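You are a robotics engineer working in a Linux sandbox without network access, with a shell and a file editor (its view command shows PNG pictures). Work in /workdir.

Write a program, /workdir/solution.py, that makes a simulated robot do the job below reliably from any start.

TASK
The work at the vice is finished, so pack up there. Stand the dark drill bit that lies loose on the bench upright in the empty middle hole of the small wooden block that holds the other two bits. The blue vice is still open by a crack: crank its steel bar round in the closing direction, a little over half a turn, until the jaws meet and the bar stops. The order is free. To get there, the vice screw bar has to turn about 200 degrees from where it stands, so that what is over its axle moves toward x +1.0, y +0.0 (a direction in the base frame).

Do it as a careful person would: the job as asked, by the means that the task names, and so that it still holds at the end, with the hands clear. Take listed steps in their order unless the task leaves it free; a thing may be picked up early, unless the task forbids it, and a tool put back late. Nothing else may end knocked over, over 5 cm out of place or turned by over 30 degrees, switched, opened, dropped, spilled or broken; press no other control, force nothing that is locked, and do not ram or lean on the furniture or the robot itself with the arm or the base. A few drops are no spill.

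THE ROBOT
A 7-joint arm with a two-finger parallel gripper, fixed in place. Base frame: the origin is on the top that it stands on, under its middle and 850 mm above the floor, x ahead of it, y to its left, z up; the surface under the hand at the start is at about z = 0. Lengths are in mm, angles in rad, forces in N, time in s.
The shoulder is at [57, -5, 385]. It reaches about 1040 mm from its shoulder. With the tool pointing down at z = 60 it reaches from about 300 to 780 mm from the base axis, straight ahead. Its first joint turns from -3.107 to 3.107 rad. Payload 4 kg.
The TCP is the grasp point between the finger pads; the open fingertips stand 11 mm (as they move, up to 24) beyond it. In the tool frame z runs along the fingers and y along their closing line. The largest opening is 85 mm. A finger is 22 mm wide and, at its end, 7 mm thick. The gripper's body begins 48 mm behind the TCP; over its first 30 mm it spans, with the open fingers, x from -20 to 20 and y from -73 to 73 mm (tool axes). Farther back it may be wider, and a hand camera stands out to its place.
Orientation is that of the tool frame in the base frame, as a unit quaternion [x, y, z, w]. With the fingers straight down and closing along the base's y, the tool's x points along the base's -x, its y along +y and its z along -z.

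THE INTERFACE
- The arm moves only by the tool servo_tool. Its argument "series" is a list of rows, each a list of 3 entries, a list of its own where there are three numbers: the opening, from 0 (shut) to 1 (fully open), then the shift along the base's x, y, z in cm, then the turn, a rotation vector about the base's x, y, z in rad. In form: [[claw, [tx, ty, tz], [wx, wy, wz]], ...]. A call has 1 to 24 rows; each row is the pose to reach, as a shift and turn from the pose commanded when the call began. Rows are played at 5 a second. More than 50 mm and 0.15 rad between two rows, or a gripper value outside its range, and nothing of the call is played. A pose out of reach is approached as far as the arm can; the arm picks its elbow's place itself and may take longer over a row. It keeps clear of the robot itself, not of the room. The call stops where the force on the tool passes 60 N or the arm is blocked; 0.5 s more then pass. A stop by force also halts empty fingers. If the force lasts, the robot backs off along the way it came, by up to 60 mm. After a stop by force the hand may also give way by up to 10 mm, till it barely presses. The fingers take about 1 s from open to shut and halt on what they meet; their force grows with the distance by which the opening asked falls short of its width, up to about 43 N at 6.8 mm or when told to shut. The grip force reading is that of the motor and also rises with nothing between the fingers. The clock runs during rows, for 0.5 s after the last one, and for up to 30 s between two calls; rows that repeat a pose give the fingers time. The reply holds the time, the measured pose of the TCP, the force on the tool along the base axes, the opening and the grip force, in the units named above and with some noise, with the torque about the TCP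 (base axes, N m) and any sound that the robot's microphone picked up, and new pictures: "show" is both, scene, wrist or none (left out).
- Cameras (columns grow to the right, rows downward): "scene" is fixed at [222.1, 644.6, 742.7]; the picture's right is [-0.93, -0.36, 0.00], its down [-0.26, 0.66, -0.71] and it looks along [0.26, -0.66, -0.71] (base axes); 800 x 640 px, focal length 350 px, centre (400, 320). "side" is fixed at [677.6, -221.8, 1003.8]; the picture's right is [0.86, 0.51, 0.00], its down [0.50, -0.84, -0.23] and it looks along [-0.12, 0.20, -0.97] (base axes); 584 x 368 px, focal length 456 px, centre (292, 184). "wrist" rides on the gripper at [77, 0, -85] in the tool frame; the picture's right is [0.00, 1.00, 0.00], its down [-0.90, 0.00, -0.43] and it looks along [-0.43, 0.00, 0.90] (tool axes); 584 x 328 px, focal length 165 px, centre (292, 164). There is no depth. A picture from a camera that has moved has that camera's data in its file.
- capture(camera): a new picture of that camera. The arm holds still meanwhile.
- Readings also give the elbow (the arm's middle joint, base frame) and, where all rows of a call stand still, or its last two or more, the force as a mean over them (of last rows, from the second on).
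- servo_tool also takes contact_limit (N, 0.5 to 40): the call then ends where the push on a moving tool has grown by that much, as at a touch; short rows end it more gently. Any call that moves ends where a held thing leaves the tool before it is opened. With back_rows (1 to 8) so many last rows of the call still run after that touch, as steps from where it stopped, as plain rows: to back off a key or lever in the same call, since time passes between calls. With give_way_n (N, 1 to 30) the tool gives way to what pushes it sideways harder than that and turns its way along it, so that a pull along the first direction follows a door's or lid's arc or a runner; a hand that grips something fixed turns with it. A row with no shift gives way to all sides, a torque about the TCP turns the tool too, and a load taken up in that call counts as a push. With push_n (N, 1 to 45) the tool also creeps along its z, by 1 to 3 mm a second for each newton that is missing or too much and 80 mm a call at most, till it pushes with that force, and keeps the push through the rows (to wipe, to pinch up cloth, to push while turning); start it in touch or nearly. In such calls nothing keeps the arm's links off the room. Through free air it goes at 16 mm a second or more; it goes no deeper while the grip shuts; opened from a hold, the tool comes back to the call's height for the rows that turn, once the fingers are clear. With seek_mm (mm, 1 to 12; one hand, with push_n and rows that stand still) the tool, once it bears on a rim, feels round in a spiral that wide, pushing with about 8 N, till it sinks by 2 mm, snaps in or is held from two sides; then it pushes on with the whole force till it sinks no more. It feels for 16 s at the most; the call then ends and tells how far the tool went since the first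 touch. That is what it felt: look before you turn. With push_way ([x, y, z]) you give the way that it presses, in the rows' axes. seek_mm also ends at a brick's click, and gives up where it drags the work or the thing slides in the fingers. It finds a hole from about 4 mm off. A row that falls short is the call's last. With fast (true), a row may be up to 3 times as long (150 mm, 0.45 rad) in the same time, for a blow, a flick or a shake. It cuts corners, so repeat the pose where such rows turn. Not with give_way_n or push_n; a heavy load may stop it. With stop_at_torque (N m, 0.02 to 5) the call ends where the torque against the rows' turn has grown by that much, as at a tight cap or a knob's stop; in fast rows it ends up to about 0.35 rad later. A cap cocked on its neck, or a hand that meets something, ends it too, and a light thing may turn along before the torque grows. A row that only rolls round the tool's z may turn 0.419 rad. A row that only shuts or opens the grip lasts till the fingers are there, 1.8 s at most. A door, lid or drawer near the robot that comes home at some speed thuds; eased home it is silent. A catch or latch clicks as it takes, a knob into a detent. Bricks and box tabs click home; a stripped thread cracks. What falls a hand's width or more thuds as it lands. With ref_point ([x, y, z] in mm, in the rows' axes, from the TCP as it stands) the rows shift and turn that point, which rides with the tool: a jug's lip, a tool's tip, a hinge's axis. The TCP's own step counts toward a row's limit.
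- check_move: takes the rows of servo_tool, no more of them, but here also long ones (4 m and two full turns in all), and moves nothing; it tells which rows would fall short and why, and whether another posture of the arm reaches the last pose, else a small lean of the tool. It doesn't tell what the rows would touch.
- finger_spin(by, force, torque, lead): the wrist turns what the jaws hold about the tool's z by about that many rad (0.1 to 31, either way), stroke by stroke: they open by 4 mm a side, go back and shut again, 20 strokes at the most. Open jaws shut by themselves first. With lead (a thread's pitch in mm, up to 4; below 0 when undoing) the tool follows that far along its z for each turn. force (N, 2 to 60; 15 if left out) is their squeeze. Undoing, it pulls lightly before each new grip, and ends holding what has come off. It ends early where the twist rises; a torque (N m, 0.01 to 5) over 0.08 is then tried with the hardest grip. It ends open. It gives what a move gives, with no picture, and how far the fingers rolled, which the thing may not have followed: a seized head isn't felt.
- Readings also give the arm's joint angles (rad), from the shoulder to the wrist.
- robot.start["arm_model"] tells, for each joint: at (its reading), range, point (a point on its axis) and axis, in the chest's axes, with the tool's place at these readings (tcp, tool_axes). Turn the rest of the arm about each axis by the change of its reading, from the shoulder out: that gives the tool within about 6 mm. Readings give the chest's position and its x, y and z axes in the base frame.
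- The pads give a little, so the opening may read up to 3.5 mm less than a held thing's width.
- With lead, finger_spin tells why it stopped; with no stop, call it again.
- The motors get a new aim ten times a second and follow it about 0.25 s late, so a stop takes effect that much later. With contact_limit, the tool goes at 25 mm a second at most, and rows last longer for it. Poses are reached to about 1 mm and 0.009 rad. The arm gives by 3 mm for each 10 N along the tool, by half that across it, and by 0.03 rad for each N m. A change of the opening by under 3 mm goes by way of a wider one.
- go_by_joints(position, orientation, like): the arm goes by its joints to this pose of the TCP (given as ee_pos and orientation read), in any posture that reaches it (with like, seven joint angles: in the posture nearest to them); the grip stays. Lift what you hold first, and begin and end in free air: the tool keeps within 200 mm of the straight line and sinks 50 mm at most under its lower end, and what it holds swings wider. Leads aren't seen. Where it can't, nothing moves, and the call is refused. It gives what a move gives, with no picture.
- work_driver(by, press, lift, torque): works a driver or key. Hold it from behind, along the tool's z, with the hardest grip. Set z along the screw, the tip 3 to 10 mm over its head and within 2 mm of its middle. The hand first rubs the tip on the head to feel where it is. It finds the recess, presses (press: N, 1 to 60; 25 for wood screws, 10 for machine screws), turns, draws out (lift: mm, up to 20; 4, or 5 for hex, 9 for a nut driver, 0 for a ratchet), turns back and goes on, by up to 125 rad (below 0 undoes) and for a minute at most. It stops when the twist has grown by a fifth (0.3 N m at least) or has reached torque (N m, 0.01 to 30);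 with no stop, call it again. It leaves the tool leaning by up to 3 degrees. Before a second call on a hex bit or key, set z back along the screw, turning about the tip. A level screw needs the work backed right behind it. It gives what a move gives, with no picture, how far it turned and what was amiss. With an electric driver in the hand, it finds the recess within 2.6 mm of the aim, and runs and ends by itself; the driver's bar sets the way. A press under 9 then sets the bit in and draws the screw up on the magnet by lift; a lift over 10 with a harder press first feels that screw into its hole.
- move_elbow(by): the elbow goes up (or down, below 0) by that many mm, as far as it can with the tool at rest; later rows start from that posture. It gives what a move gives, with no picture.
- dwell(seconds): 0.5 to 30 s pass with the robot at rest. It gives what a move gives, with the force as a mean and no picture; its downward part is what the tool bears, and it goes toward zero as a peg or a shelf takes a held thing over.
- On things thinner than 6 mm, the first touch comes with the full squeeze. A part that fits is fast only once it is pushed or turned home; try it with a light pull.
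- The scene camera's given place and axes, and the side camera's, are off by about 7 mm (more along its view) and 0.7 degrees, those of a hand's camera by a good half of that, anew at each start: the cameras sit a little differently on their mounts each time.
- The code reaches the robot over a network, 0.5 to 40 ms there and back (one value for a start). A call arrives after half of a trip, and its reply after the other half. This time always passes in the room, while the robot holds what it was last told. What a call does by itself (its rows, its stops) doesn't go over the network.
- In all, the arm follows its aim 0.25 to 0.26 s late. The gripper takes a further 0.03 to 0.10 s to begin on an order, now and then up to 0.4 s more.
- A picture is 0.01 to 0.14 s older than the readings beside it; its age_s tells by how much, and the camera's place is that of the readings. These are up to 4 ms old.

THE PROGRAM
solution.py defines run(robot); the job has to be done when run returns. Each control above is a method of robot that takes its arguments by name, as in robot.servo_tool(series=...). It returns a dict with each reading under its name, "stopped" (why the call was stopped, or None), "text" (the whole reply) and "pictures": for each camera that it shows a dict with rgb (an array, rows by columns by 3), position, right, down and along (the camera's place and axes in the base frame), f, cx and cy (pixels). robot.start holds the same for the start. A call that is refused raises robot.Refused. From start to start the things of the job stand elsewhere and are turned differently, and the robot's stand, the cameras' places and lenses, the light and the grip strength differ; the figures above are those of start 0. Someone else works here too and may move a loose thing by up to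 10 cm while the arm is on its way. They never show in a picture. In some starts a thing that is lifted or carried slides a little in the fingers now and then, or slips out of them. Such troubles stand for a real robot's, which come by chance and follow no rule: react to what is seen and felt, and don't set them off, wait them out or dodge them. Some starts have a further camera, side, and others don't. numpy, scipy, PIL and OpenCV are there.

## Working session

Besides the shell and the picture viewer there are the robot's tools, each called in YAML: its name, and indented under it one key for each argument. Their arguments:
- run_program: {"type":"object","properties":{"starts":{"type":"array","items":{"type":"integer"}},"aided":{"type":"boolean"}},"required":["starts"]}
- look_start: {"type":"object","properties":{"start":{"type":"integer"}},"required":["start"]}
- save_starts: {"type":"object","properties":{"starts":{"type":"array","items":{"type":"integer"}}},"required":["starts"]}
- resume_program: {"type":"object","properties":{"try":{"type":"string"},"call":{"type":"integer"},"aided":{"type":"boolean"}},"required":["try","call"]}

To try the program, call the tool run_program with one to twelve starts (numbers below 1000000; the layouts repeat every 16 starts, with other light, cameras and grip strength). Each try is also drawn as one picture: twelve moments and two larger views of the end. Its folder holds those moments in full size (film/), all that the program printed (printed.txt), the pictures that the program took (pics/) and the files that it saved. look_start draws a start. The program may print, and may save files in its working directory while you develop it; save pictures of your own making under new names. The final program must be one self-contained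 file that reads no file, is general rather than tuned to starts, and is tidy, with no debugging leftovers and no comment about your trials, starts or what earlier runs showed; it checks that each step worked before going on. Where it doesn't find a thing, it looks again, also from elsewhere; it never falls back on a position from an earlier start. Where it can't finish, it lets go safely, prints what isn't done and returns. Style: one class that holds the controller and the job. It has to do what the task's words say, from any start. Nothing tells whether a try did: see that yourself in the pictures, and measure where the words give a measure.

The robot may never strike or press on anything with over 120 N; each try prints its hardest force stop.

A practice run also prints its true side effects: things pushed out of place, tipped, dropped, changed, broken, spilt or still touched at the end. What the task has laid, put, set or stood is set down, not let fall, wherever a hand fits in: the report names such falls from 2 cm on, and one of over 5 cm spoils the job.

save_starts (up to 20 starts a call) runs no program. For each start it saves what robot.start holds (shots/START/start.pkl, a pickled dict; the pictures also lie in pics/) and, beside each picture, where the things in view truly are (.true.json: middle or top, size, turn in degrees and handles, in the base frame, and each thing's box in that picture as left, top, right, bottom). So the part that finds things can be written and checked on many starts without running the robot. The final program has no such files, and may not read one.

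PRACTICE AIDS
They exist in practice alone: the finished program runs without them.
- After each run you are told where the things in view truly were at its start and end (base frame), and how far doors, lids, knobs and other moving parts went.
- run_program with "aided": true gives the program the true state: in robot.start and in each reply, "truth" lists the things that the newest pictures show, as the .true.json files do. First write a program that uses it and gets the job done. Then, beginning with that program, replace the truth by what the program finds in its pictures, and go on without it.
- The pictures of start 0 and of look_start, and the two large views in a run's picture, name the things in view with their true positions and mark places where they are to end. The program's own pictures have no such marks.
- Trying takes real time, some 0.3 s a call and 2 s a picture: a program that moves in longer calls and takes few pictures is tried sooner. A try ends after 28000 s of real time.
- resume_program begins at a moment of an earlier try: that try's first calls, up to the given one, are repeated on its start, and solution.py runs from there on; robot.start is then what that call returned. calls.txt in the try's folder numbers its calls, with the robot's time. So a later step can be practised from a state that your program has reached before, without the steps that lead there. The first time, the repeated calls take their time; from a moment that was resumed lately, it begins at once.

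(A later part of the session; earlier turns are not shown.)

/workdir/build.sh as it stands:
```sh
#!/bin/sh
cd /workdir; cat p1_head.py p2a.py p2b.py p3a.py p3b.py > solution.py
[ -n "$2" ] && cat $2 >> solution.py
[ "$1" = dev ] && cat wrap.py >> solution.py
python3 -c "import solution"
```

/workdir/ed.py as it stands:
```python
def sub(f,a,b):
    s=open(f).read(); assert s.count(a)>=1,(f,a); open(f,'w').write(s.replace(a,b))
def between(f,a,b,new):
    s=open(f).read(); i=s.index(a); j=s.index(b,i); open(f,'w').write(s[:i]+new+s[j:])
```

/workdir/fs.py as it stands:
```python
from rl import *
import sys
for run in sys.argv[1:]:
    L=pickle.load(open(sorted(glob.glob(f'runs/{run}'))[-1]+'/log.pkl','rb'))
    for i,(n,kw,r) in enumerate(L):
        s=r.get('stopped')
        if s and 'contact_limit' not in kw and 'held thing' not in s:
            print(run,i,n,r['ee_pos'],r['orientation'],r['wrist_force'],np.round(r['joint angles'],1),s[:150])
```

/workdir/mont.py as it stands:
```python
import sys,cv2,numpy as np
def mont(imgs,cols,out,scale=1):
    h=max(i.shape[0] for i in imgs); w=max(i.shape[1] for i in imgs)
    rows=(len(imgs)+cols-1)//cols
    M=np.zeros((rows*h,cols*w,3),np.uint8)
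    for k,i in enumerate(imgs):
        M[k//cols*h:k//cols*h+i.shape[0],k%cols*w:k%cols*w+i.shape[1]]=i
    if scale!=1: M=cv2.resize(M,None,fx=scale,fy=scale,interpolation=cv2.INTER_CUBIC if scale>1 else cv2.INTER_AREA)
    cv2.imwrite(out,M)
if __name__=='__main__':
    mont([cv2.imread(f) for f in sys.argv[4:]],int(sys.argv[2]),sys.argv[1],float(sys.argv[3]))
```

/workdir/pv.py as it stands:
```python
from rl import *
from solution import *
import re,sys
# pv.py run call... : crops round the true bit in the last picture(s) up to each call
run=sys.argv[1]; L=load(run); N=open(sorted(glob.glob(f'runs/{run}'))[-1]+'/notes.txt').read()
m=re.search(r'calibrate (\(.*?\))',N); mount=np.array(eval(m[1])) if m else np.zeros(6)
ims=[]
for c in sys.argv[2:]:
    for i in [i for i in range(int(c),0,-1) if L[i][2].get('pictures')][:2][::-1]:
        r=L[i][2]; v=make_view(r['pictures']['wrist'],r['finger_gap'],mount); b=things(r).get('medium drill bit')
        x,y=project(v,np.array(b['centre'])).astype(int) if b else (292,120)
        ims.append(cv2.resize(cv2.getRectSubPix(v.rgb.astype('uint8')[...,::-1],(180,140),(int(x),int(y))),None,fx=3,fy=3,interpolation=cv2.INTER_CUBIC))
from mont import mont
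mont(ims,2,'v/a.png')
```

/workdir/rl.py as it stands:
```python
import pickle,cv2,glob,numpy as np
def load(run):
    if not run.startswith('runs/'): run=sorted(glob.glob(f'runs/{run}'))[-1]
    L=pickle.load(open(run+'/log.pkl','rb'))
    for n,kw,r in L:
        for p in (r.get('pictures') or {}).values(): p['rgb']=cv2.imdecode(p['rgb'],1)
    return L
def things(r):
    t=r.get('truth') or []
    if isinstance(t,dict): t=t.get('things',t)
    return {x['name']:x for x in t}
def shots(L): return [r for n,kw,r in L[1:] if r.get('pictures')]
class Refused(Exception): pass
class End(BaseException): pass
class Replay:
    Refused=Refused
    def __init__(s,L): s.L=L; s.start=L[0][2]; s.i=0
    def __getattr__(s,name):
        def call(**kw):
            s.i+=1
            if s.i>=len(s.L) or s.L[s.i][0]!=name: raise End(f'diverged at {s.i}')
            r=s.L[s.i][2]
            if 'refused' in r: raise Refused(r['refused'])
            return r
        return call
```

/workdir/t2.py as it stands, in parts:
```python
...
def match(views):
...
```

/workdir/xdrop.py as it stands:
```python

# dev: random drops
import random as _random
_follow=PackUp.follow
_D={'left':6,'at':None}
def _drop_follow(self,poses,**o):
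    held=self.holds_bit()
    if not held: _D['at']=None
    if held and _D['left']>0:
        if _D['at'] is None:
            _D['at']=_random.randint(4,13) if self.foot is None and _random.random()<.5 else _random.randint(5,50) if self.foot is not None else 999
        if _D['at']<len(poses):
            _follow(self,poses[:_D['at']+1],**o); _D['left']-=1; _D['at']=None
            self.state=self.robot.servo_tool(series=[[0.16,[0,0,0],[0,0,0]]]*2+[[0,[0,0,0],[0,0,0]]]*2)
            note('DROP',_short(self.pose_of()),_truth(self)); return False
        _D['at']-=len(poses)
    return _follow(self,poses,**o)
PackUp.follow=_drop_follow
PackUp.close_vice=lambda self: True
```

run_program:
  starts: [1,6,8,10,13,15]
  aided: true

```text
start 1: the program ran to its end; ended at 417 s after 409 calls; force stops 0; side effects: none; picture: runs/018_start1/film.png
truly, at the start (base frame, mm): medium drill bit middle [651.0, -28.0, 3.0], turned 180.0 degrees; bit block slot top [533.0, -261.0, 7.0], turned 141.0 degrees; vice screw bar middle [830.0, 198.0, 46.0], turned to 200.0 degrees (shut 0.0, open 200.0); cardboard box lid middle [265.0, -248.0, 76.0], turned -175.0 degrees; sealed battery middle [247.0, -492.0, 48.0], turned -179.0 degrees; thick drill bit middle [500.0, -235.0, 61.0], turned 141.0 degrees; drill chuck middle [90.0, -254.0, 36.0], turned to 0.0 degrees (shut 0.0, open 360.0); drill plug middle [92.0, -193.0, 21.0], turned 32.0 degrees; card scrap middle [139.0, -155.0, 2.0], turned -160.0 degrees; drill bit block middle [533.0, -261.0, 15.0], turned 141.0 degrees; grey drill cord middle [-1.0, -283.0, 57.0]; long card packer middle [33.0, -335.0, 21.0], turned -175.0 degrees; marked pine block middle [500.0, -140.0, 18.0], turned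 -176.0 degrees; mower battery middle [217.0, -625.0, 79.0], turned -179.0 degrees; cream charger black clamp lever middle [45.0, -413.0, 7.0], turned to -0.0 degrees (shut 0.0, open 28.0); cardboard drill box middle [10.0, -269.0, 37.0], turned -175.0 degrees
truly, at the end (base frame, mm): medium drill bit middle [532.0, -261.0, 55.0], turned 84.0 degrees; bit block slot top [532.0, -261.0, 7.0], turned 141.0 degrees; vice screw bar middle [830.0, 198.0, 46.0], turned to 200.0 degrees (shut 0.0, open 200.0); thick drill bit middle [499.0, -235.0, 61.0], turned 141.0 degrees; marked pine block middle [500.0, -140.0, 18.0], turned -176.0 degrees; thin drill bit middle [565.0, -288.0, 49.0], turned 141.0 degrees; drill bit block middle [532.0, -261.0, 15.0], turned 141.0 degrees; cardboard box lid middle [265.0, -248.0, 76.0], turned -175.0 degrees; timber batten middle [520.0, 50.0, 20.0], turned -178.0 degrees; wire wheel middle [700.0, -280.0, 25.0], turned 180.0 degrees; rusty steel plate middle [760.0, -160.0, 6.0], turned 175.0 degrees; eye bolt middle [785.0, -265.0, 4.0], turned -75.0 degrees; card scrap middle [139.0, -155.0, 2.0], turned -160.0 degrees; coach bolt middle [820.0, -350.0, 12.0], turned -20.0 degrees; white rag middle [486.0, -551.0, 22.0], its own corners [[598.0, -547.0, 3.0], [503.0, -629.0, 4.0], [364.0, -619.0, 3.0], [451.0, -438.0, 3.0]], 31% lying open; drill plug middle [92.0, -193.0, 21.0], turned 32.0 degrees
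truly, parts that move: vice screw bar turns from 0 (shut) to 200 (open) degrees: 200 at the start, 200 to 200 on the way, 200 at the end; drill chuck turns from 0 (shut) to 360 (open) degrees: 0 at the start, 0 to 0 on the way, 0 at the end; cream charger black clamp lever turns from 0 (shut) to 28 (open) degrees: -0 at the start, -0 to -0 on the way, -0 at the end; vice jaw slides from 0 (shut) to 80 (open) mm: 3.3 at the start, 3.3 to 3.3 on the way, 3.3 at the end
Trying again: the bit isn't in the fingers.
Trying again: the bit isn't in the fingers.
Trying again: the bit isn't in the fingers.
Trying again: the way with the bit is blocked.
The vice is shut.
The bit stands in its hole.

start 6: the program ran to its end; ended at 510 s after 421 calls; force stops 0; side effects: none; picture: runs/018_start6/film.png
truly, at the start (base frame, mm): medium drill bit middle [601.0, -28.0, 3.0], turned 180.0 degrees; bit block slot top [437.0, -287.0, 7.0], turned 157.0 degrees; vice screw bar middle [780.0, 198.0, 46.0], turned to 200.0 degrees (shut 0.0, open 200.0); timber batten middle [470.0, 50.0, 20.0], turned -178.0 degrees
truly, at the end (base frame, mm): medium drill bit middle [437.0, -287.0, 55.0], turned -55.0 degrees; bit block slot top [437.0, -287.0, 7.0], turned 157.0 degrees; vice screw bar middle [780.0, 198.0, 46.0], turned to 200.0 degrees (shut 0.0, open 200.0); thick drill bit middle [398.0, -270.0, 61.0], turned 157.0 degrees; marked pine block middle [451.0, -154.0, 18.0], turned -179.0 degrees; thin drill bit middle [476.0, -303.0, 49.0], turned 157.0 degrees; drill bit block middle [437.0, -287.0, 15.0], turned 157.0 degrees; cardboard box lid middle [215.0, -248.0, 76.0], turned -175.0 degrees; timber batten middle [470.0, 50.0,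 20.0], turned -178.0 degrees; wire wheel middle [650.0, -280.0, 25.0], turned 180.0 degrees; rusty steel plate middle [710.0, -160.0, 6.0], turned 175.0 degrees; eye bolt middle [735.0, -265.0, 4.0], turned -75.0 degrees; drill plug middle [42.0, -193.0, 21.0], turned 32.0 degrees; sealed battery middle [197.0, -492.0, 48.0], turned -179.0 degrees; drill chuck middle [40.0, -254.0, 36.0], turned to 0.0 degrees (shut 0.0, open 360.0); white rag middle [436.0, -551.0, 22.0], its own corners [[548.0, -547.0, 3.0], [453.0, -629.0, 4.0], [314.0, -619.0, 3.0], [401.0, -438.0, 3.0]], 31% lying open
truly, parts that move: vice screw bar turns from 0 (shut) to 200 (open) degrees: 200 at the start, 200 to 200 on the way, 200 at the end; vice jaw slides from 0 (shut) to 80 (open) mm: 3.3 at the start, 3.3 to 3.3 on the way, 3.3 at the end; drill chuck turns from 0 (shut) to 360 (open) degrees: 0 at the start, 0 to 0 on the way, 0 at the end
Trying again: the way with the bit is blocked.
Trying again: the way with the bit is blocked.
Trying again: the bit isn't in the fingers.
Trying again: the bit isn't in the fingers.
The vice is shut.
The bit stands in its hole.

start 8: the program ran to its end; ended at 1060 s after 1069 calls; force stops 0; side effects: none; picture: runs/018_start8/film.png
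truly, at the start (base frame, mm): medium drill bit middle [651.0, -28.0, 3.0], turned 180.0 degrees; bit block slot top [541.0, -292.0, 7.0], turned -170.0 degrees; vice screw bar middle [830.0, 198.0, 46.0], turned to 200.0 degrees (shut 0.0, open 200.0); timber batten middle [520.0, 50.0, 20.0], turned -178.0 degrees; vice jaw middle [830.0, 123.0, 70.0], slid to 3.3 (shut 0.0, open 80.0)
truly, at the end (base frame, mm): medium drill bit middle [460.0, -196.0, 29.0], turned 170.0 degrees; bit block slot top [541.0, -292.0, 7.0], turned -170.0 degrees; vice screw bar middle [830.0, 198.0, 46.0], turned to 200.0 degrees (shut 0.0, open 200.0); vice jaw middle [830.0, 123.0, 70.0], slid to 3.3 (shut 0.0, open 80.0); rusty steel plate middle [760.0, -160.0, 6.0], turned 175.0 degrees; timber batten middle [520.0, 50.0, 20.0], turned -178.0 degrees; eye bolt middle [785.0, -265.0, 4.0], turned -75.0 degrees; bolt middle [890.0, -260.0, 9.0], turned -152.0 degrees; marked pine block middle [501.0, -135.0, 18.0], turned -177.0 degrees; wire wheel middle [700.0, -280.0, 25.0], turned 180.0 degrees; thin drill bit middle [582.0, -286.0, 49.0], turned -170.0 degrees; coach bolt middle [820.0, -350.0, 12.0], turned -20.0 degrees
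truly, parts that move: vice screw bar turns from 0 (shut) to 200 (open) degrees: 200 at the start, 200 to 200 on the way, 200 at the end; vice jaw slides from 0 (shut) to 80 (open) mm: 3.3 at the start, 3.3 to 3.3 on the way, 3.3 at the end; drill chuck turns from 0 (shut) to 360 (open) degrees: 0 at the start, 0 to 0 on the way, 0 at the end; battery carry handle turns from 0 (shut) to 95 (open) degrees: -0 at the start, -0 to -0 on the way, -0 at the end
Trying again: the bit isn't in the fingers.
Trying again: the bit isn't in the fingers.
Trying again: a place can't be looked at.
Trying again: the bit isn't in the fingers.
Trying again: the bit isn't in the fingers.
Trying again: the bit isn't in the fingers.
Trying again: the bit isn't in the fingers.
Trying again: the bit isn't in the fingers.
Trying again: the bit isn't in the fingers.
Trying again: the bit isn't in the fingers.
Trying again: a place can't be looked at.
The vice is shut.
Not done: the bit doesn't stand in its hole.

start 10: the program ran to its end; ended at 920 s after 809 calls; force stops 0; side effects: none; picture: runs/018_start10/film.png
truly, at the start (base frame, mm): medium drill bit middle [651.0, -28.0, 3.0], turned 180.0 degrees; bit block slot top [531.0, -310.0, 7.0], turned -94.0 degrees; vice screw bar middle [830.0, 198.0, 46.0], turned to 200.0 degrees (shut 0.0, open 200.0); thick drill bit middle [528.0, -352.0, 61.0], turned -94.0 degrees; marked pine block middle [500.0, -140.0, 18.0], turned -176.0 degrees; drill bit block middle [531.0, -310.0, 15.0], turned -94.0 degrees; cardboard box lid middle [265.0, -248.0, 76.0], turned -175.0 degrees; wire wheel middle [700.0, -280.0, 25.0], turned 180.0 degrees; timber batten middle [520.0, 50.0, 20.0], turned -178.0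 degrees; rusty steel plate middle [760.0, -160.0, 6.0], turned 175.0 degrees
truly, at the end (base frame, mm): medium drill bit middle [550.0, -129.0, 38.0], turned -166.0 degrees; bit block slot top [531.0, -310.0, 7.0], turned -94.0 degrees; vice screw bar middle [830.0, 198.0, 46.0], turned to 200.0 degrees (shut 0.0, open 200.0); marked pine block middle [500.0, -140.0, 18.0], turned -176.0 degrees; timber batten middle [520.0, 50.0, 20.0], turned -178.0 degrees; thin drill bit middle [534.0, -268.0, 49.0], turned -94.0 degrees; drill bit block middle [531.0, -310.0, 15.0], turned -94.0 degrees; thick drill bit middle [528.0, -352.0, 61.0], turned -94.0 degrees; rusty steel plate middle [760.0, -160.0, 6.0], turned 175.0 degrees; wire wheel middle [700.0, -280.0, 25.0], turned 180.0 degrees; cardboard box lid middle [265.0, -248.0, 76.0], turned -175.0 degrees; eye bolt middle [785.0, -265.0, 4.0], turned -75.0 degrees; vice jaw middle [830.0, 123.0, 70.0], slid to 3.3 (shut 0.0, open 80.0); coach bolt middle [820.0, -350.0, 12.0], turned -20.0 degrees; bolt middle [890.0, -260.0, 9.0], turned -152.0 degrees
truly, parts that move: vice screw bar turns from 0 (shut) to 200 (open) degrees: 200 at the start, 200 to 200 on the way, 200 at the end; vice jaw slides from 0 (shut) to 80 (open) mm: 3.3 at the start, 3.3 to 3.3 on the way, 3.3 at the end; drill chuck turns from 0 (shut) to 360 (open) degrees: 0 at the start, 0 to 0 on the way, 0 at the end
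Trying again: the bit isn't in the fingers.
Trying again: the bit isn't in the fingers.
Trying again: the bit isn't in the fingers.
Trying again: the bit isn't in the fingers.
Trying again: the bit block isn't where it was seen.
Trying again: the bit block isn't where it was seen.
Trying again: the bit block isn't where it was seen.
Trying again: the bit block isn't where it was seen.
The vice is shut.
Not done: the bit doesn't stand in its hole.

start 13: the program ran to its end; ended at 881 s after 826 calls; force stops 0; side effects: none; picture: runs/018_start13/film.png
truly, at the start (base frame, mm): medium drill bit middle [601.0, -28.0, 3.0], turned 180.0 degrees; bit block slot top [478.0, -276.0, 7.0], turned -83.0 degrees; vice screw bar middle [780.0, 198.0, 46.0], turned to 200.0 degrees (shut 0.0, open 200.0); timber batten middle [470.0, 50.0, 20.0], turned -178.0 degrees; marked pine block middle [450.0, -140.0, 18.0], turned -176.0 degrees; thin drill bit middle [473.0, -234.0, 49.0], turned -83.0 degrees; rusty steel plate middle [710.0, -160.0, 6.0], turned 175.0 degrees; vice jaw middle [780.0, 123.0, 70.0], slid to 3.3 (shut 0.0, open 80.0); thick drill bit middle [483.0, -318.0, 61.0], turned -83.0 degrees; drill bit block middle [478.0, -276.0, 15.0], turned -83.0 degrees; wire wheel middle [650.0, -280.0, 25.0], turned 180.0 degrees; eye bolt middle [735.0, -265.0, 4.0], turned -75.0 degrees; bolt middle [840.0, -260.0, 9.0], turned -152.0 degrees; coach bolt middle [770.0, -350.0, 12.0], turned -20.0 degrees
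truly, at the end (base frame, mm): medium drill bit middle [478.0, -275.0, 55.0], turned -85.0 degrees; bit block slot top [478.0, -276.0, 7.0], turned -83.0 degrees; vice screw bar middle [780.0, 198.0, 46.0], turned to 200.0 degrees (shut 0.0, open 200.0); thick drill bit middle [483.0, -318.0, 61.0], turned -83.0 degrees; thin drill bit middle [473.0, -234.0, 49.0], turned -83.0 degrees; drill bit block middle [478.0, -276.0, 15.0], turned -83.0 degrees; marked pine block middle [450.0, -140.0, 18.0], turned -176.0 degrees; wire wheel middle [650.0, -280.0, 25.0], turned 180.0 degrees; rusty steel plate middle [710.0, -160.0, 6.0], turned 175.0 degrees; eye bolt middle [735.0, -265.0, 4.0], turned -75.0 degrees; coach bolt middle [770.0, -350.0, 12.0], turned -20.0 degrees; cardboard box lid middle [215.0, -248.0, 76.0], turned -175.0 degrees; white rag middle [436.0, -551.0, 22.0], its own corners [[548.0, -547.0, 3.0], [453.0, -629.0, 4.0], [314.0, -619.0, 3.0], [401.0, -438.0, 3.0]], 31% lying open; timber batten middle [470.0, 50.0, 20.0], turned -178.0 degrees; bolt middle [840.0, -260.0, 9.0], turned -152.0 degrees; sealed battery middle [197.0, -492.0, 48.0], turned -179.0 degrees
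truly, parts that move: vice screw bar turns from 0 (shut) to 200 (open) degrees: 200 at the start, 200 to 200 on the way, 200 at the end; vice jaw slides from 0 (shut) to 80 (open) mm: 3.3 at the start, 3.3 to 3.3 on the way, 3.3 at the end; drill chuck turns from 0 (shut) to 360 (open) degrees: 0 at the start, 0 to 0 on the way, 0 at the end
Trying again: the bit isn't in the fingers.
Trying again: the bit isn't in the fingers.
Trying again: the bit isn't in the fingers.
Trying again: the bit isn't in the fingers.
Trying again: the bit isn't in the fingers.
Trying again: the bit isn't in the fingers.
Trying again: the bit isn't in the fingers.
Trying again: the bit isn't in the fingers.
Trying again: the bit isn't in the fingers.
The vice is shut.
Not done: the bit doesn't stand in its hole.

start 15: the program ran to its end; ended at 332 s after 311 calls; force stops 0; side effects: none; picture: runs/018_start15/film.png
truly, at the start (base frame, mm): medium drill bit middle [651.0, -28.0, 3.0], turned 180.0 degrees; bit block slot top [592.0, -340.0, 7.0], turned 19.0 degrees; vice screw bar middle [830.0, 198.0, 46.0], turned to 200.0 degrees (shut 0.0, open 200.0); timber batten middle [520.0, 50.0, 20.0], turned -178.0 degrees; marked pine block middle [500.0, -140.0, 18.0], turned -176.0 degrees; rusty steel plate middle [760.0, -160.0, 6.0], turned 175.0 degrees; vice jaw middle [830.0, 123.0, 70.0], slid to 3.3 (shut 0.0, open 80.0); thick drill bit middle [631.0, -326.0, 61.0], turned 19.0 degrees; thin drill bit middle [552.0, -354.0, 49.0], turned 19.0 degrees; wire wheel middle [700.0, -280.0, 25.0], turned 180.0 degrees; cardboard box lid middle [265.0, -248.0, 76.0], turned -175.0 degrees; drill bit block middle [592.0, -340.0, 15.0], turned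 19.0 degrees
truly, at the end (base frame, mm): medium drill bit middle [563.0, -208.0, 47.0], turned -7.0 degrees; bit block slot top [592.0, -340.0, 7.0], turned 19.0 degrees; vice screw bar middle [830.0, 198.0, 46.0], turned to 200.0 degrees (shut 0.0, open 200.0); vice jaw middle [830.0, 123.0, 70.0], slid to 3.3 (shut 0.0, open 80.0); timber batten middle [520.0, 50.0, 20.0], turned -178.0 degrees; rusty steel plate middle [760.0, -160.0, 6.0], turned 175.0 degrees; marked pine block middle [500.0, -140.0, 18.0], turned -176.0 degrees; eye bolt middle [785.0, -265.0, 4.0], turned -75.0 degrees; bolt middle [890.0, -260.0, 9.0], turned -152.0 degrees; wire wheel middle [700.0, -280.0, 25.0], turned 180.0 degrees
truly, parts that move: vice screw bar turns from 0 (shut) to 200 (open) degrees: 200 at the start, 200 to 200 on the way, 200 at the end; vice jaw slides from 0 (shut) to 80 (open) mm: 3.3 at the start, 3.3 to 3.3 on the way, 3.3 at the end; drill chuck turns from 0 (shut) to 360 (open) degrees: 0 at the start, 0 to 0 on the way, 0 at the end; battery carry handle turns from 0 (shut) to 95 (open) degrees: -0 at the start, -0 to -0 on the way, -0 at the end
Trying again: the bit isn't in the fingers.
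Trying again: the bit isn't in the fingers.
Trying again: the bit isn't in the fingers.
Trying again: a place can't be looked at.
^^^^^^^^^^^^^
  File "solution.py", line 1185, in _drop_follow
    return _follow(self,poses,**o)
  File "solution.py", line 635, in follow
    self.state, self.heading = self.robot.servo_tool(series=self.rows(part), **options), part[-1, 3]
                               ~~~~~~~~~~~~~~~~~~~~~^^^^^^^^^^^^^^^^^^^^^^^^^^^^^^^^^^^
  File "solution.py", line 1202, in call
    try: r=getattr(s.robot,name)(**kw)
           ~~~~~~~~~~~~~~~~~~~~~^^^^^^
           ~~~~~~~~~~~~^^
Refused: row 1 steps farther than a row can; nothing moved
```

```bash
cd /workdir && cat > sn.py <<'EOF'
import sys,re,glob
f=sorted(glob.glob(f'runs/{sys.argv[1]}'))[-1]+'/notes.txt'
a=int(sys.argv[2]) if len(sys.argv)>2 else 0; b=int(sys.argv[3]) if len(sys.argv)>3 else 10**9
only=(sys.argv[4] if len(sys.argv)>4 else 'examine,lay_ready,take_by_tip,insert,make_room,find_block_again,survey').split(',')
def r0(m): return str(round(float(m[0]))) if abs(float(m[0]))>1.5 else m[0]
for l in open(f):
    m=re.match(r'#(\d+) (\w+)',l)
    if m: cur=int(m[1])
    if not a<=cur<=b or (m and m[2] not in only and only!=['all']): continue
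    l=re.sub(r' V:\S+','',l) if not m or m[2] not in('turn_ball','crank','close_vice') else l
    l=re.sub(r' F\[.*?\]','',l) if not m or m[2] not in('turn_ball','touch') else l
    if m and m[2] in('examine','loose_bits','choose_pinch'): l=re.sub(r'\| p.*?q6=\S+','',l)
    l=re.sub(r'stopped in row (\d+): the (\w+) \w* ?\w*',r'sr\1\2',l).replace('Setback','').replace("the bit isn't in the fingers",'lost').replace('centre=','').replace('axis=','').replace('score=','')
    l=re.sub(r'-?\d+\.\d+',r0,l); l=re.sub(r' +',' ',l)
    print(l.rstrip()[:190])
EOF
for s in 15 8; do echo == $s; python3 sn.py 018_start$s | head -60; done
```

```text
== 15
#20 survey None | p(587,-420,218,230,-15) g86 q6=1.4 T:[651, -28, 3] 180 90
#46 examine {(651,-28,2) (-0.04,1.00,0.03) 0.54} T:[651, -28, 3] 180 90
#55 lay_ready !("lost") | p(614,-39,79,93,-0.16) g0.0 q6=0.7 sr7held:[652, -28, 3] -177 90
#99 examine {(652,-26,2) (-0.11,0.99,-0.01) 0.56} T:[652, -28, 3] -177 90
#112 lay_ready None | p(541,-88,90,94,-0.01) g16 q6=0.6 T:[543, -105, 38] -176 90
#138 examine {(543,-103,37) (-0.07,1.00,-0.01) 0.71} T:[543, -105, 38] -176 90
#147 take_by_tip None | p(540,-61,44,94,-50) g6 q6=0.7 T:[543, -105, 38] -177 92
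#148 insert !("lost") | p(542,-102,133,94,-0.73) g0.1 q6=0.7 sr10held:[548, -96, 38] 8 91
#192 examine {(549,-93,37) (-0.14,0.99,-0.08) 0.72} T:[548, -96, 38] 8 91
#199 take_by_tip None | p(543,-52,45,98,-50) g6 q6=0.6 T:[549, -95, 38] 8 91
DROP (561,-214,147,59,40) T:[564, -208, 47] -7 0
#203 insert !("lost") | p(561,-214,147,59,40) g0.0 q6=0.9 T:[564, -208, 47] -7 0
#256 examine None T:[563, -208, 47] -7 0
#265 examine {(761,-200,11) (-1.00,0.07,-0.02) 0.33} T:[563, -208, 47] -7 0
#287 survey None | p(599,-175,205,90,-8) g85 q6=1.1 T:[563, -208, 47] -7 0
#310 examine !("a place can't be looked at") sr5arm T:[563, -208, 47] -7 0
REFUSED servo_tool row 1 steps farther than a row can; nothing moved
== 8
#21 survey None | p(585,-420,219,230,-15) g85 q6=1.4 T:[651, -28, 3] 180 90
#47 examine {(651,-27,3) (-0.05,1.00,-0.01) 0.63} T:[651, -28, 3] 180 90
#61 lay_ready None | p(542,-87,89,94,-0.01) g16 q6=0.6 T:[541, -102, 38] -176 90
#87 examine {(541,-101,37) (-0.05,1.00,-0.02) 0.74} T:[541, -102, 38] -176 90
#95 take_by_tip None | p(538,-59,46,93,-50) g6 q6=0.7 T:[540, -102, 38] -178 91
DROP (538,-218,146,259,40) T:[536, -235, 19] 2 69
#100 insert !("lost") | p(538,-218,146,259,40) g0.0 q6=1.1 T:[536, -235, 19] 2 69
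#145 examine {(538,-252,22) (0.07,-0.95,0.31) 0.51} T:[536, -235, 19] 2 69
DROP (535,-234,92,122,-15) T:[504, -220, 3] 50 90
#156 lay_ready !("lost") | p(535,-234,92,122,-15) g0.0 q6=0.3 T:[504, -220, 3] 50 90
#216 examine {(505,-219,2) (0.71,-0.71,-0.00) 0.54} T:[504, -220, 3] 50 90
DROP (506,-209,80,156,0.04) T:[472, -212, 3] -68 90
#228 lay_ready !("lost") | p(506,-209,80,156,0.04) g0.1 q6=0.6 T:[472, -212, 3] -68 90
#281 examine {(482,-197,44) (0.79,0.24,-0.56) 0.45} T:[472, -212, 3] -68 90
#298 examine {(565,-318,25) (0.93,0.22,-0.30) 0.25} T:[472, -212, 3] -68 90
#320 survey None | p(601,-174,207,90,-8) g85 q6=1.1 T:[472, -212, 3] -68 90
#330 examine {(454,4,18) (0.99,0.04,-0.15) 0.41} T:[472, -212, 3] -68 90
#355 examine {(486,-196,42) (0.85,0.23,-0.48) 0.45} T:[472, -212, 3] -68 90
#372 examine {(487,-195,41) (0.82,0.22,-0.53) 0.49} T:[472, -212, 3] -68 90
#381 lay_ready !("lost") | p(475,-200,69,195,32) g0.2 q6=1.2 T:[472, -212, 3] -68 90
#434 examine {(487,-195,38) (0.83,0.22,-0.51) 0.48} T:[472, -212, 3] -68 90
#441 lay_ready !("lost") | p(473,-198,66,195,30) g0.0 q6=1.2 T:[443, -219, 3] -69 90
#486 examine {(444,-218,2) (0.92,0.39,0.02) 0.58} T:[443, -219, 3] -69 90
#502 lay_ready None | p(458,-158,92,273,0.00) g16 q6=0.4 T:[458, -171, 38] -176 90
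#529 examine {(458,-171,39) (0.04,-1.00,0.07) 0.56} T:[458, -171, 38] -176 90
#539 take_by_tip None | p(460,-214,46,272,-50) g6 q6=1.4 T:[458, -171, 38] -177 90
DROP (540,-247,146,240,40) T:[503, -222, 3] -146 90
#545 insert !("lost") | p(540,-247,146,240,40) g0.0 q6=1.1 T:[503, -222, 3] -146 90
#590 examine {(509,-231,2) (-0.50,0.86,0.03) 0.54} T:[503, -222, 3] -146 90
DROP (508,-230,135,120,-0.07) T:[513, -240, 18] 110 110
#600 lay_ready !("lost") | p(508,-230,135,120,-0.07) g0.0 q6=0.8 T:[513, -240, 18] 110 110
#644 examine {(512,-239,18) (-0.63,0.68,-0.37) 0.65} T:[513, -240, 18] 110 110
#653 lay_ready !("lost") | p(518,-245,174,143,-21) g0.1 q6=0.3 sr10held:[492, -227, 3] -114 90
#697 examine {(489,-226,2) (-0.90,0.44,-0.03) 0.53} T:[492, -227, 3] -114 90
#710 lay_ready None | p(455,-141,90,273,0.16) g16 q6=0.4 T:[457, -169, 38] 2 90
#737 examine {(457,-170,40) (0.06,-0.99,0.08) 0.58} T:[457, -169, 38] 2 90
#747 take_by_tip None | p(460,-213,44,274,-50) g6 q6=1.4 T:[457, -170, 38] 0.0 91
DROP (456,-168,137,274,5) T:[442, -235, 3] 49 90
#749 insert !("lost") | p(456,-168,137,274,5) g0.0 q6=0.6 T:[442, -235, 3] 49 90
#794 examine {(462,-253,3) (-0.76,0.65,0.01) 0.55} T:[442, -235, 3] 49 90
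#810 lay_ready None | p(458,-154,90,273,0.17) g16 q6=0.5 T:[460, -196, 29] 170 55
#853 examine None T:[460, -196, 29] 170 55
#894 examine None T:[460, -196, 29] 170 55
#919 examine None T:[460, -196, 29] 170 55
#941 survey None | p(603,-174,206,90,-8) g85 q6=1.1 T:[460, -196, 29] 170 55
#959 examine {(442,4,18) (-1.00,0.00,-0.01) 0.44} T:[460, -196, 29] 170 55
#976 examine {(792,137,73) (1.00,-0.01,-0.08) 0.34} T:[460, -196, 29] 170 55
#985 examine {(480,6,20) (-0.98,-0.04,-0.19) 0.43} T:[460, -196, 29] 170 55
#1007 survey None | p(584,-420,218,230,-15) g85 q6=1.4 T:[460, -196, 29] 170 55
#1033 examine None T:[460, -196, 29] 170 55
#1059 examine {(419,-618,21) (0.98,0.05,0.19) 0.41} T:[460, -196, 29] 170 55
#1068 examine !("a place can't be looked at") T:[460, -196, 29] 170 55
```

```bash
cd /workdir && python3 - <<'EOF'
from rl import *
L=load('018_start15')
for i in range(286,len(L)):
    n,kw,r=L[i]
    if n!='check_move': print(i,n,len(kw.get('series',[])),r.get('ee_pos'),r.get('orientation'),np.round(r.get('joint angles',[0]),1),(r.get('stopped') or r.get('refused') or '')[:200])
EOF
python3 sn.py 018_start15 280 320 loose_bits,unwind; python3 pv.py 018_start8 145 281 794 853
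```

```text
286 servo_tool 6 [598.9, -175.1, 205.0] [-0.705, 0.706, -0.048, -0.053] [ 0.2  0.9  0.9  1.4 -0.6  1.1 -0.8] 
287 servo_tool 1 [598.8, -175.3, 204.9] [-0.705, 0.706, -0.047, -0.054] [ 0.2  0.9  0.9  1.4 -0.6  1.1 -0.8] 
288 servo_tool 2 [598.8, -175.3, 204.9] [-0.705, 0.706, -0.048, -0.053] [ 0.2  0.9  0.9  1.4 -0.6  1.1 -0.8] 
291 servo_tool 15 [757.6, 87.3, 178.8] [0.999, -0.041, 0.032, 0.0] [ 0.3  1.1  0.5  0.7 -0.5  1.3 -0. ] 
292 servo_tool 1 [757.6, 87.1, 178.8] [0.999, -0.041, 0.032, 0.0] [ 0.3  1.1  0.5  0.7 -0.5  1.3 -0. ] 
295 servo_tool 5 [756.2, 179.3, 174.3] [0.997, -0.04, 0.064, 0.003] [ 0.4  1.1  0.5  0.7 -0.5  1.2 -0.2] 
296 servo_tool 1 [756.3, 179.2, 174.4] [0.997, -0.041, 0.064, 0.004] [ 0.4  1.1  0.5  0.7 -0.5  1.2 -0.2] 
299 servo_tool 4 [725.4, 107.4, 150.3] [0.997, -0.075, -0.003, -0.001] [ 0.3  1.2  0.5  0.8 -0.5  1.3 -0.1] 
300 servo_tool 1 [725.7, 107.3, 149.9] [0.997, -0.075, -0.004, 0.0] [ 0.3  1.2  0.5  0.8 -0.5  1.3 -0.1] 
303 servo_tool 5 [732.8, 202.0, 147.3] [0.997, -0.072, 0.03, -0.001] [ 0.5  1.2  0.6  0.7 -0.5  1.3 -0.2] 
304 servo_tool 1 [732.8, 201.9, 146.6] [0.997, -0.072, 0.03, -0.001] [ 0.5  1.2  0.6  0.7 -0.5  1.3 -0.2] 
307 servo_tool 5 [763.9, 95.0, 149.5] [0.999, 0.009, 0.033, -0.003] [ 0.3  1.2  0.5  0.7 -0.5  1.3  0.1] 
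310 servo_tool 5 [762.3, 106.4, 146.8] [0.992, 0.027, 0.067, 0.104] [ 0.4  1.2  0.5  0.8 -0.3  1.2 -0.1] stopped in row 5: the arm was blocked (hand on something outside); the commanded pose is now the measured one
311 servo_tool 2 None None [0] row 1 steps farther than a row can; nothing moved
#287 loose_bits [{(817,135,68) (0.97,-0.08,0.24) 0.31} {(871,140,43) (0.82,0.18,-0.55) 0.30} {(756,-199,5) (-0.99,0.10,-0.05) 0.27} {(448,2,30) (1.00,0.01,-0.01) 0.27}] T:[563, -208, 47] -7 
#296 loose_bits [{(781,150,35) (0.83,-0.12,0.55) 0.30} {(870,146,44) (0.92,0.15,-0.37) 0.29} {(843,106,74) (1.00,0.04,-0.01) 0.29} {(796,103,64) (0.98,-0.09,-0.16) 0.27}] T:[563, -208, 47] -
#304 loose_bits [{(820,148,30) (1.00,0.02,0.03) 0.29} {(771,146,40) (-0.83,0.21,-0.52) 0.27}] T:[563, -208, 47] -7 0
REFUSED servo_tool row 1 steps farther than a row can; nothing moved
```

View /workdir/v/a.png

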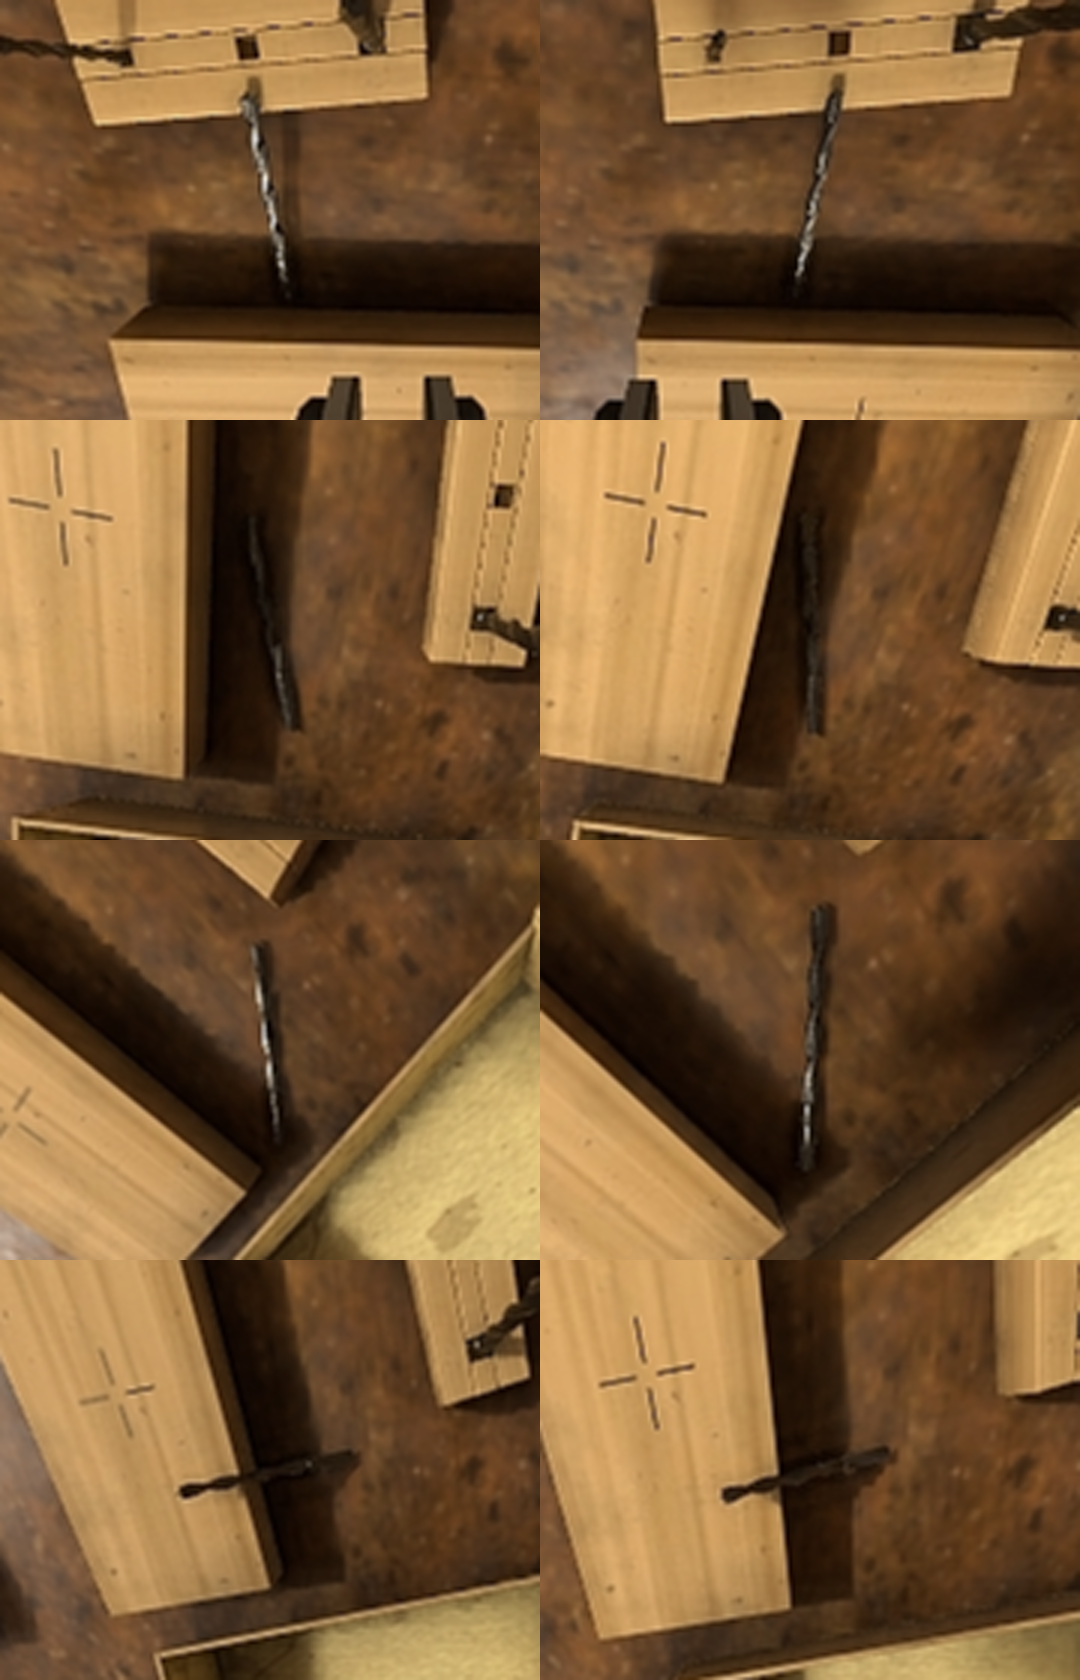

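```bash
cd /workdir
python3 sn.py 018_start10 500 640 bring_to_block,choose_heading,touch,find_block_again,find_box,take_by_tip | head -24; echo; python3 sn.py 018_start6 | cut -c1-150 | head -30; echo;  python3 sn.py 018_start13 0 900 examine,lay_ready,make_room,insert | cut -c1-130 | grep -v "DROP"
```

```text
#504 find_box {top=(531,-310,30) bearing=86 0.31}
#512 find_box {top=(500,-140,35) bearing=4 0.35}
#526 touch False | p(538,-60,45,96,-50) g16 F[0.2, 0.4, -0.7] q6=0.7 T:[542, -104, 38] -175 90
#527 take_by_tip None | p(538,-60,46,96,-50) g6 q6=0.7 T:[543, -104, 38] -174 90
#529 choose_heading 206 | p(548,-156,147,96,40) g6 q6=2 T:[547, -148, 103] 164 1
#532 touch False | p(533,-297,133,206,39) g6 F[-0.3, 0.2, -0.3] q6=2 T:[526, -300, 89] -86 1
#539 find_box {top=(531,-310,30) bearing=86 0.30}
#539 find_block_again None | p(562,-362,229,206,39) g6 q6=2 T:[556, -365, 185] -86 2
#541 choose_heading 216 | p(562,-362,229,206,39) g6 q6=2 T:[556, -365, 185] -86 2
#543 touch False | p(529,-296,133,216,39) g6 F[-0.2, 0.1, -0.3] q6=1.4 T:[523, -301, 89] -76 1
#550 find_box {top=(531,-310,30) bearing=86 0.31}
#550 find_block_again None | p(572,-354,229,216,39) g6 q6=2 T:[566, -358, 186] -77 1
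#552 choose_heading 216 | p(572,-354,229,216,39) g6 q6=2 T:[566, -358, 186] -77 1
#554 touch False | p(529,-298,134,216,40) g6 F[-0.2, -0.2, -0.1] q6=1.4 T:[523, -302, 90] -76 1
#561 find_box {top=(531,-310,30) bearing=86 0.31}
#561 find_block_again None | p(573,-354,229,216,39) g6 q6=2 T:[567, -359, 185] -76 1
#561 bring_to_block !("the bit block isn't where it was seen") | p(573,-354,229,216,39) g6 q6=2 T:[567, -359, 185] -76 1
#569 touch True | p(539,-85,60,105,-42) g6 F[-0.3, 0.5, 0.4] q6=0.5 sr8force:[550, -126, 46] -168 83
#580 find_box {top=(531,-310,30) bearing=86 0.30}
#588 find_box {top=(500,-140,35) bearing=4 0.35}
#602 touch False | p(545,-108,66,105,0.09) g16 F[-1.0, 0.9, -0.5] q6=0.7 T:[549, -125, 38] -165 90
#606 touch True | p(546,-108,59,105,0.18) g16 F[0.0, 0.5, 0.3] q6=0.7 sr6force:[549, -125, 38] -165 90
#609 touch False | p(542,-88,59,94,-0.09) g6 F[0.0, 0.5, -0.3] q6=0.7 T:[543, -105, 38] -176 90
#620 find_box {top=(531,-310,30) bearing=86 0.31}

#21 survey None | p(586,-421,217,230,-15) g85 q6=1.4 T:[601, -28, 3] 180 90
#49 examine {(601,-27,2) (-0.04,1.00,-0.01) 0.57} T:[601, -28, 3] 180 90
#62 lay_ready None | p(492,-88,89,94,-0.01) g16 q6=0.5 T:[493, -103, 38] -176 90
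#90 examine {(494,-102,36) (-0.07,1.00,0.05) 0.70} T:[493, -103, 38] -176 90
#96 take_by_tip None | p(491,-60,45,94,-50) g5 q6=0.6 T:[494, -103, 38] -177 91
DROP (504,-150,146,162,41) T:[498, -149, 82] -90 0
#100 insert !('the way with the bit is blocked') | p(504,-150,146,162,41) g5 q6=2 T:[498, -149, 82] -90 0
DROP (495,-114,139,94,13) T:[509, -77, 29] 173 126
#144 examine {(513,-76,25) (-0.14,0.81,-0.57) 0.66} T:[512, -78, 29] 132 126
#156 lay_ready None | p(492,-89,89,94,0.26) g16 q6=0.5 T:[494, -108, 38] -177 90
#184 examine {(494,-106,39) (-0.08,1.00,-0.01) 0.69} T:[494, -108, 38] -177 90
#190 take_by_tip None | p(490,-63,45,95,-50) g6 q6=0.5 T:[494, -108, 38] -176 90
DROP (502,-146,150,237,40) T:[499, -151, 82] 35 0
#195 insert !('the way with the bit is blocked') | p(502,-146,150,237,40) g6 q6=1.4 T:[499, -151, 82] 35 0
DROP (490,-62,45,94,-50) T:[495, -130, 38] -176 90
#238 examine {(495,-128,37) (-0.09,1.00,0.03) 0.69} T:[495, -130, 38] -176 90
#249 lay_ready None | p(496,-105,89,91,-0.16) g16 q6=0.5 T:[496, -122, 38] -180 90
#277 examine {(497,-121,37) (-0.02,1.00,0.09) 0.68} T:[496, -122, 38] -180 90
#285 take_by_tip None | p(496,-78,45,91,-50) g6 q6=0.6 T:[497, -122, 38] 179 91
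DROP (496,-114,129,92,-1.4) T:[512, -84, 25] -165 119
#287 insert !("lost") | p(496,-114,129,92,-1.4) g0.0 q6=0.6 T:[512, -84, 25] -165 119
#333 examine {(512,-82,22) (-0.09,0.88,-0.47) 0.67} T:[512, -84, 25] -165 119
DROP (496,-106,69,91,0.08) T:[497, -125, 38] -179 90
#342 lay_ready !("lost") | p(496,-106,69,91,0.08) g0.0 q6=0.4 T:[497, -125, 38] -179 90
#388 examine {(497,-123,36) (-0.03,1.00,-0.06) 0.70} T:[497, -125, 38] -179 90
#394 take_by_tip None | p(495,-78,45,92,-50) g6 q6=0.6 T:[496, -125, 38] -178 91
#409 insert None | p(462,-249,149,237,40) g16 q6=1.3 T:[437, -287, 55] -55 0

#49 examine {(601,-28,3) (-0.04,1.00,-0.02) 0.64} T:[601, -28, 3] 180 90
#61 lay_ready !("lost") | p(552,-44,79,93,-0.16) g0.0 q6=0.6 T:[552, -63, 3] -175 90
#107 examine {(552,-59,3) (-0.10,0.99,-0.14) 0.64} T:[552, -63, 3] -175 90
#120 lay_ready None | p(491,-87,89,94,-0.08) g16 q6=0.5 T:[492, -105, 38] -176 90
#148 examine {(492,-103,37) (-0.07,1.00,-0.05) 0.75} T:[492, -105, 38] -176 90
#158 insert !("lost") | p(493,-95,129,94,-3) g0.0 q6=0.5 T:[484, -77, 28] -49 125
#204 examine {(484,-76,26) (-0.08,0.83,-0.55) 0.69} T:[484, -77, 28] -49 125
#219 lay_ready None | p(491,-87,96,94,0.07) g16 q6=0.5 T:[494, -105, 38] -175 90
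#247 examine {(494,-102,39) (-0.07,0.99,-0.08) 0.71} T:[494, -105, 38] -175 90
#257 insert !("lost") | p(495,-98,131,94,-2) g0.0 q6=0.6 sr10held:[493, -72, 26] -41 122
#303 examine {(493,-72,22) (-0.16,0.83,-0.54) 0.71} T:[493, -72, 26] -41 122
#315 lay_ready None | p(491,-87,89,94,0.34) g16 q6=0.5 T:[492, -105, 38] 3 90
#343 examine {(492,-104,37) (-0.06,0.99,0.10) 0.73} T:[492, -105, 38] 3 90
#351 insert !("lost") | p(491,-96,130,94,-4) g0.0 q6=0.5 sr10held:[494, -75, 27] -162 123
#397 examine {(493,-72,24) (-0.11,0.86,-0.50) 0.68} T:[494, -75, 27] -162 123
#409 lay_ready None | p(492,-88,89,94,0.08) g16 q6=0.5 T:[492, -108, 38] -176 90
#437 examine {(492,-106,37) (-0.08,1.00,-0.03) 0.75} T:[492, -108, 38] -176 90
#447 insert !("lost") | p(492,-99,134,95,-2) g0.1 q6=0.6 sr10held:[486, -102, 38] 1.0 90
#493 examine {(486,-100,38) (-0.04,1.00,0.05) 0.74} T:[486, -102, 38] 1.0 90
#506 insert !("lost") | p(496,-146,146,187,40) g0.3 q6=2 T:[437, -156, 38] -74 90
#552 examine {(435,-158,36) (-0.96,-0.27,-0.05) 0.74} T:[437, -156, 38] -74 90
#562 lay_ready !("lost") | p(420,-161,59,195,0.23) g0.1 q6=0.4 T:[499, -143, 38] -74 90
#608 examine {(497,-144,36) (-0.96,-0.27,-0.01) 0.75} T:[499, -143, 38] -74 90
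#618 lay_ready !("lost") | p(485,-136,82,175,-0.21) g0.3 q6=0.6 T:[503, -137, 38] -95 90
#664 examine {(502,-138,38) (-1.00,0.06,-0.06) 0.74} T:[503, -137, 38] -95 90
#676 lay_ready None | p(490,-88,90,94,0.07) g16 q6=0.5 T:[492, -103, 38] -176 90
#704 examine {(491,-101,38) (-0.09,1.00,0.01) 0.74} T:[492, -103, 38] -176 90
#713 insert !("lost") | p(491,-113,140,95,12) g0.0 q6=0.7 T:[489, -76, 27] -161 124
#759 examine {(489,-75,26) (-0.09,0.82,-0.57) 0.72} T:[489, -76, 27] -161 124
#771 lay_ready None | p(491,-87,89,94,-0.09) g16 q6=0.5 T:[492, -105, 38] -176 90
#799 examine {(492,-103,37) (-0.08,1.00,-0.05) 0.74} T:[492, -105, 38] -176 90
#825 insert None | p(517,-255,149,207,39) g16 q6=2 T:[478, -275, 55] -85 0
```

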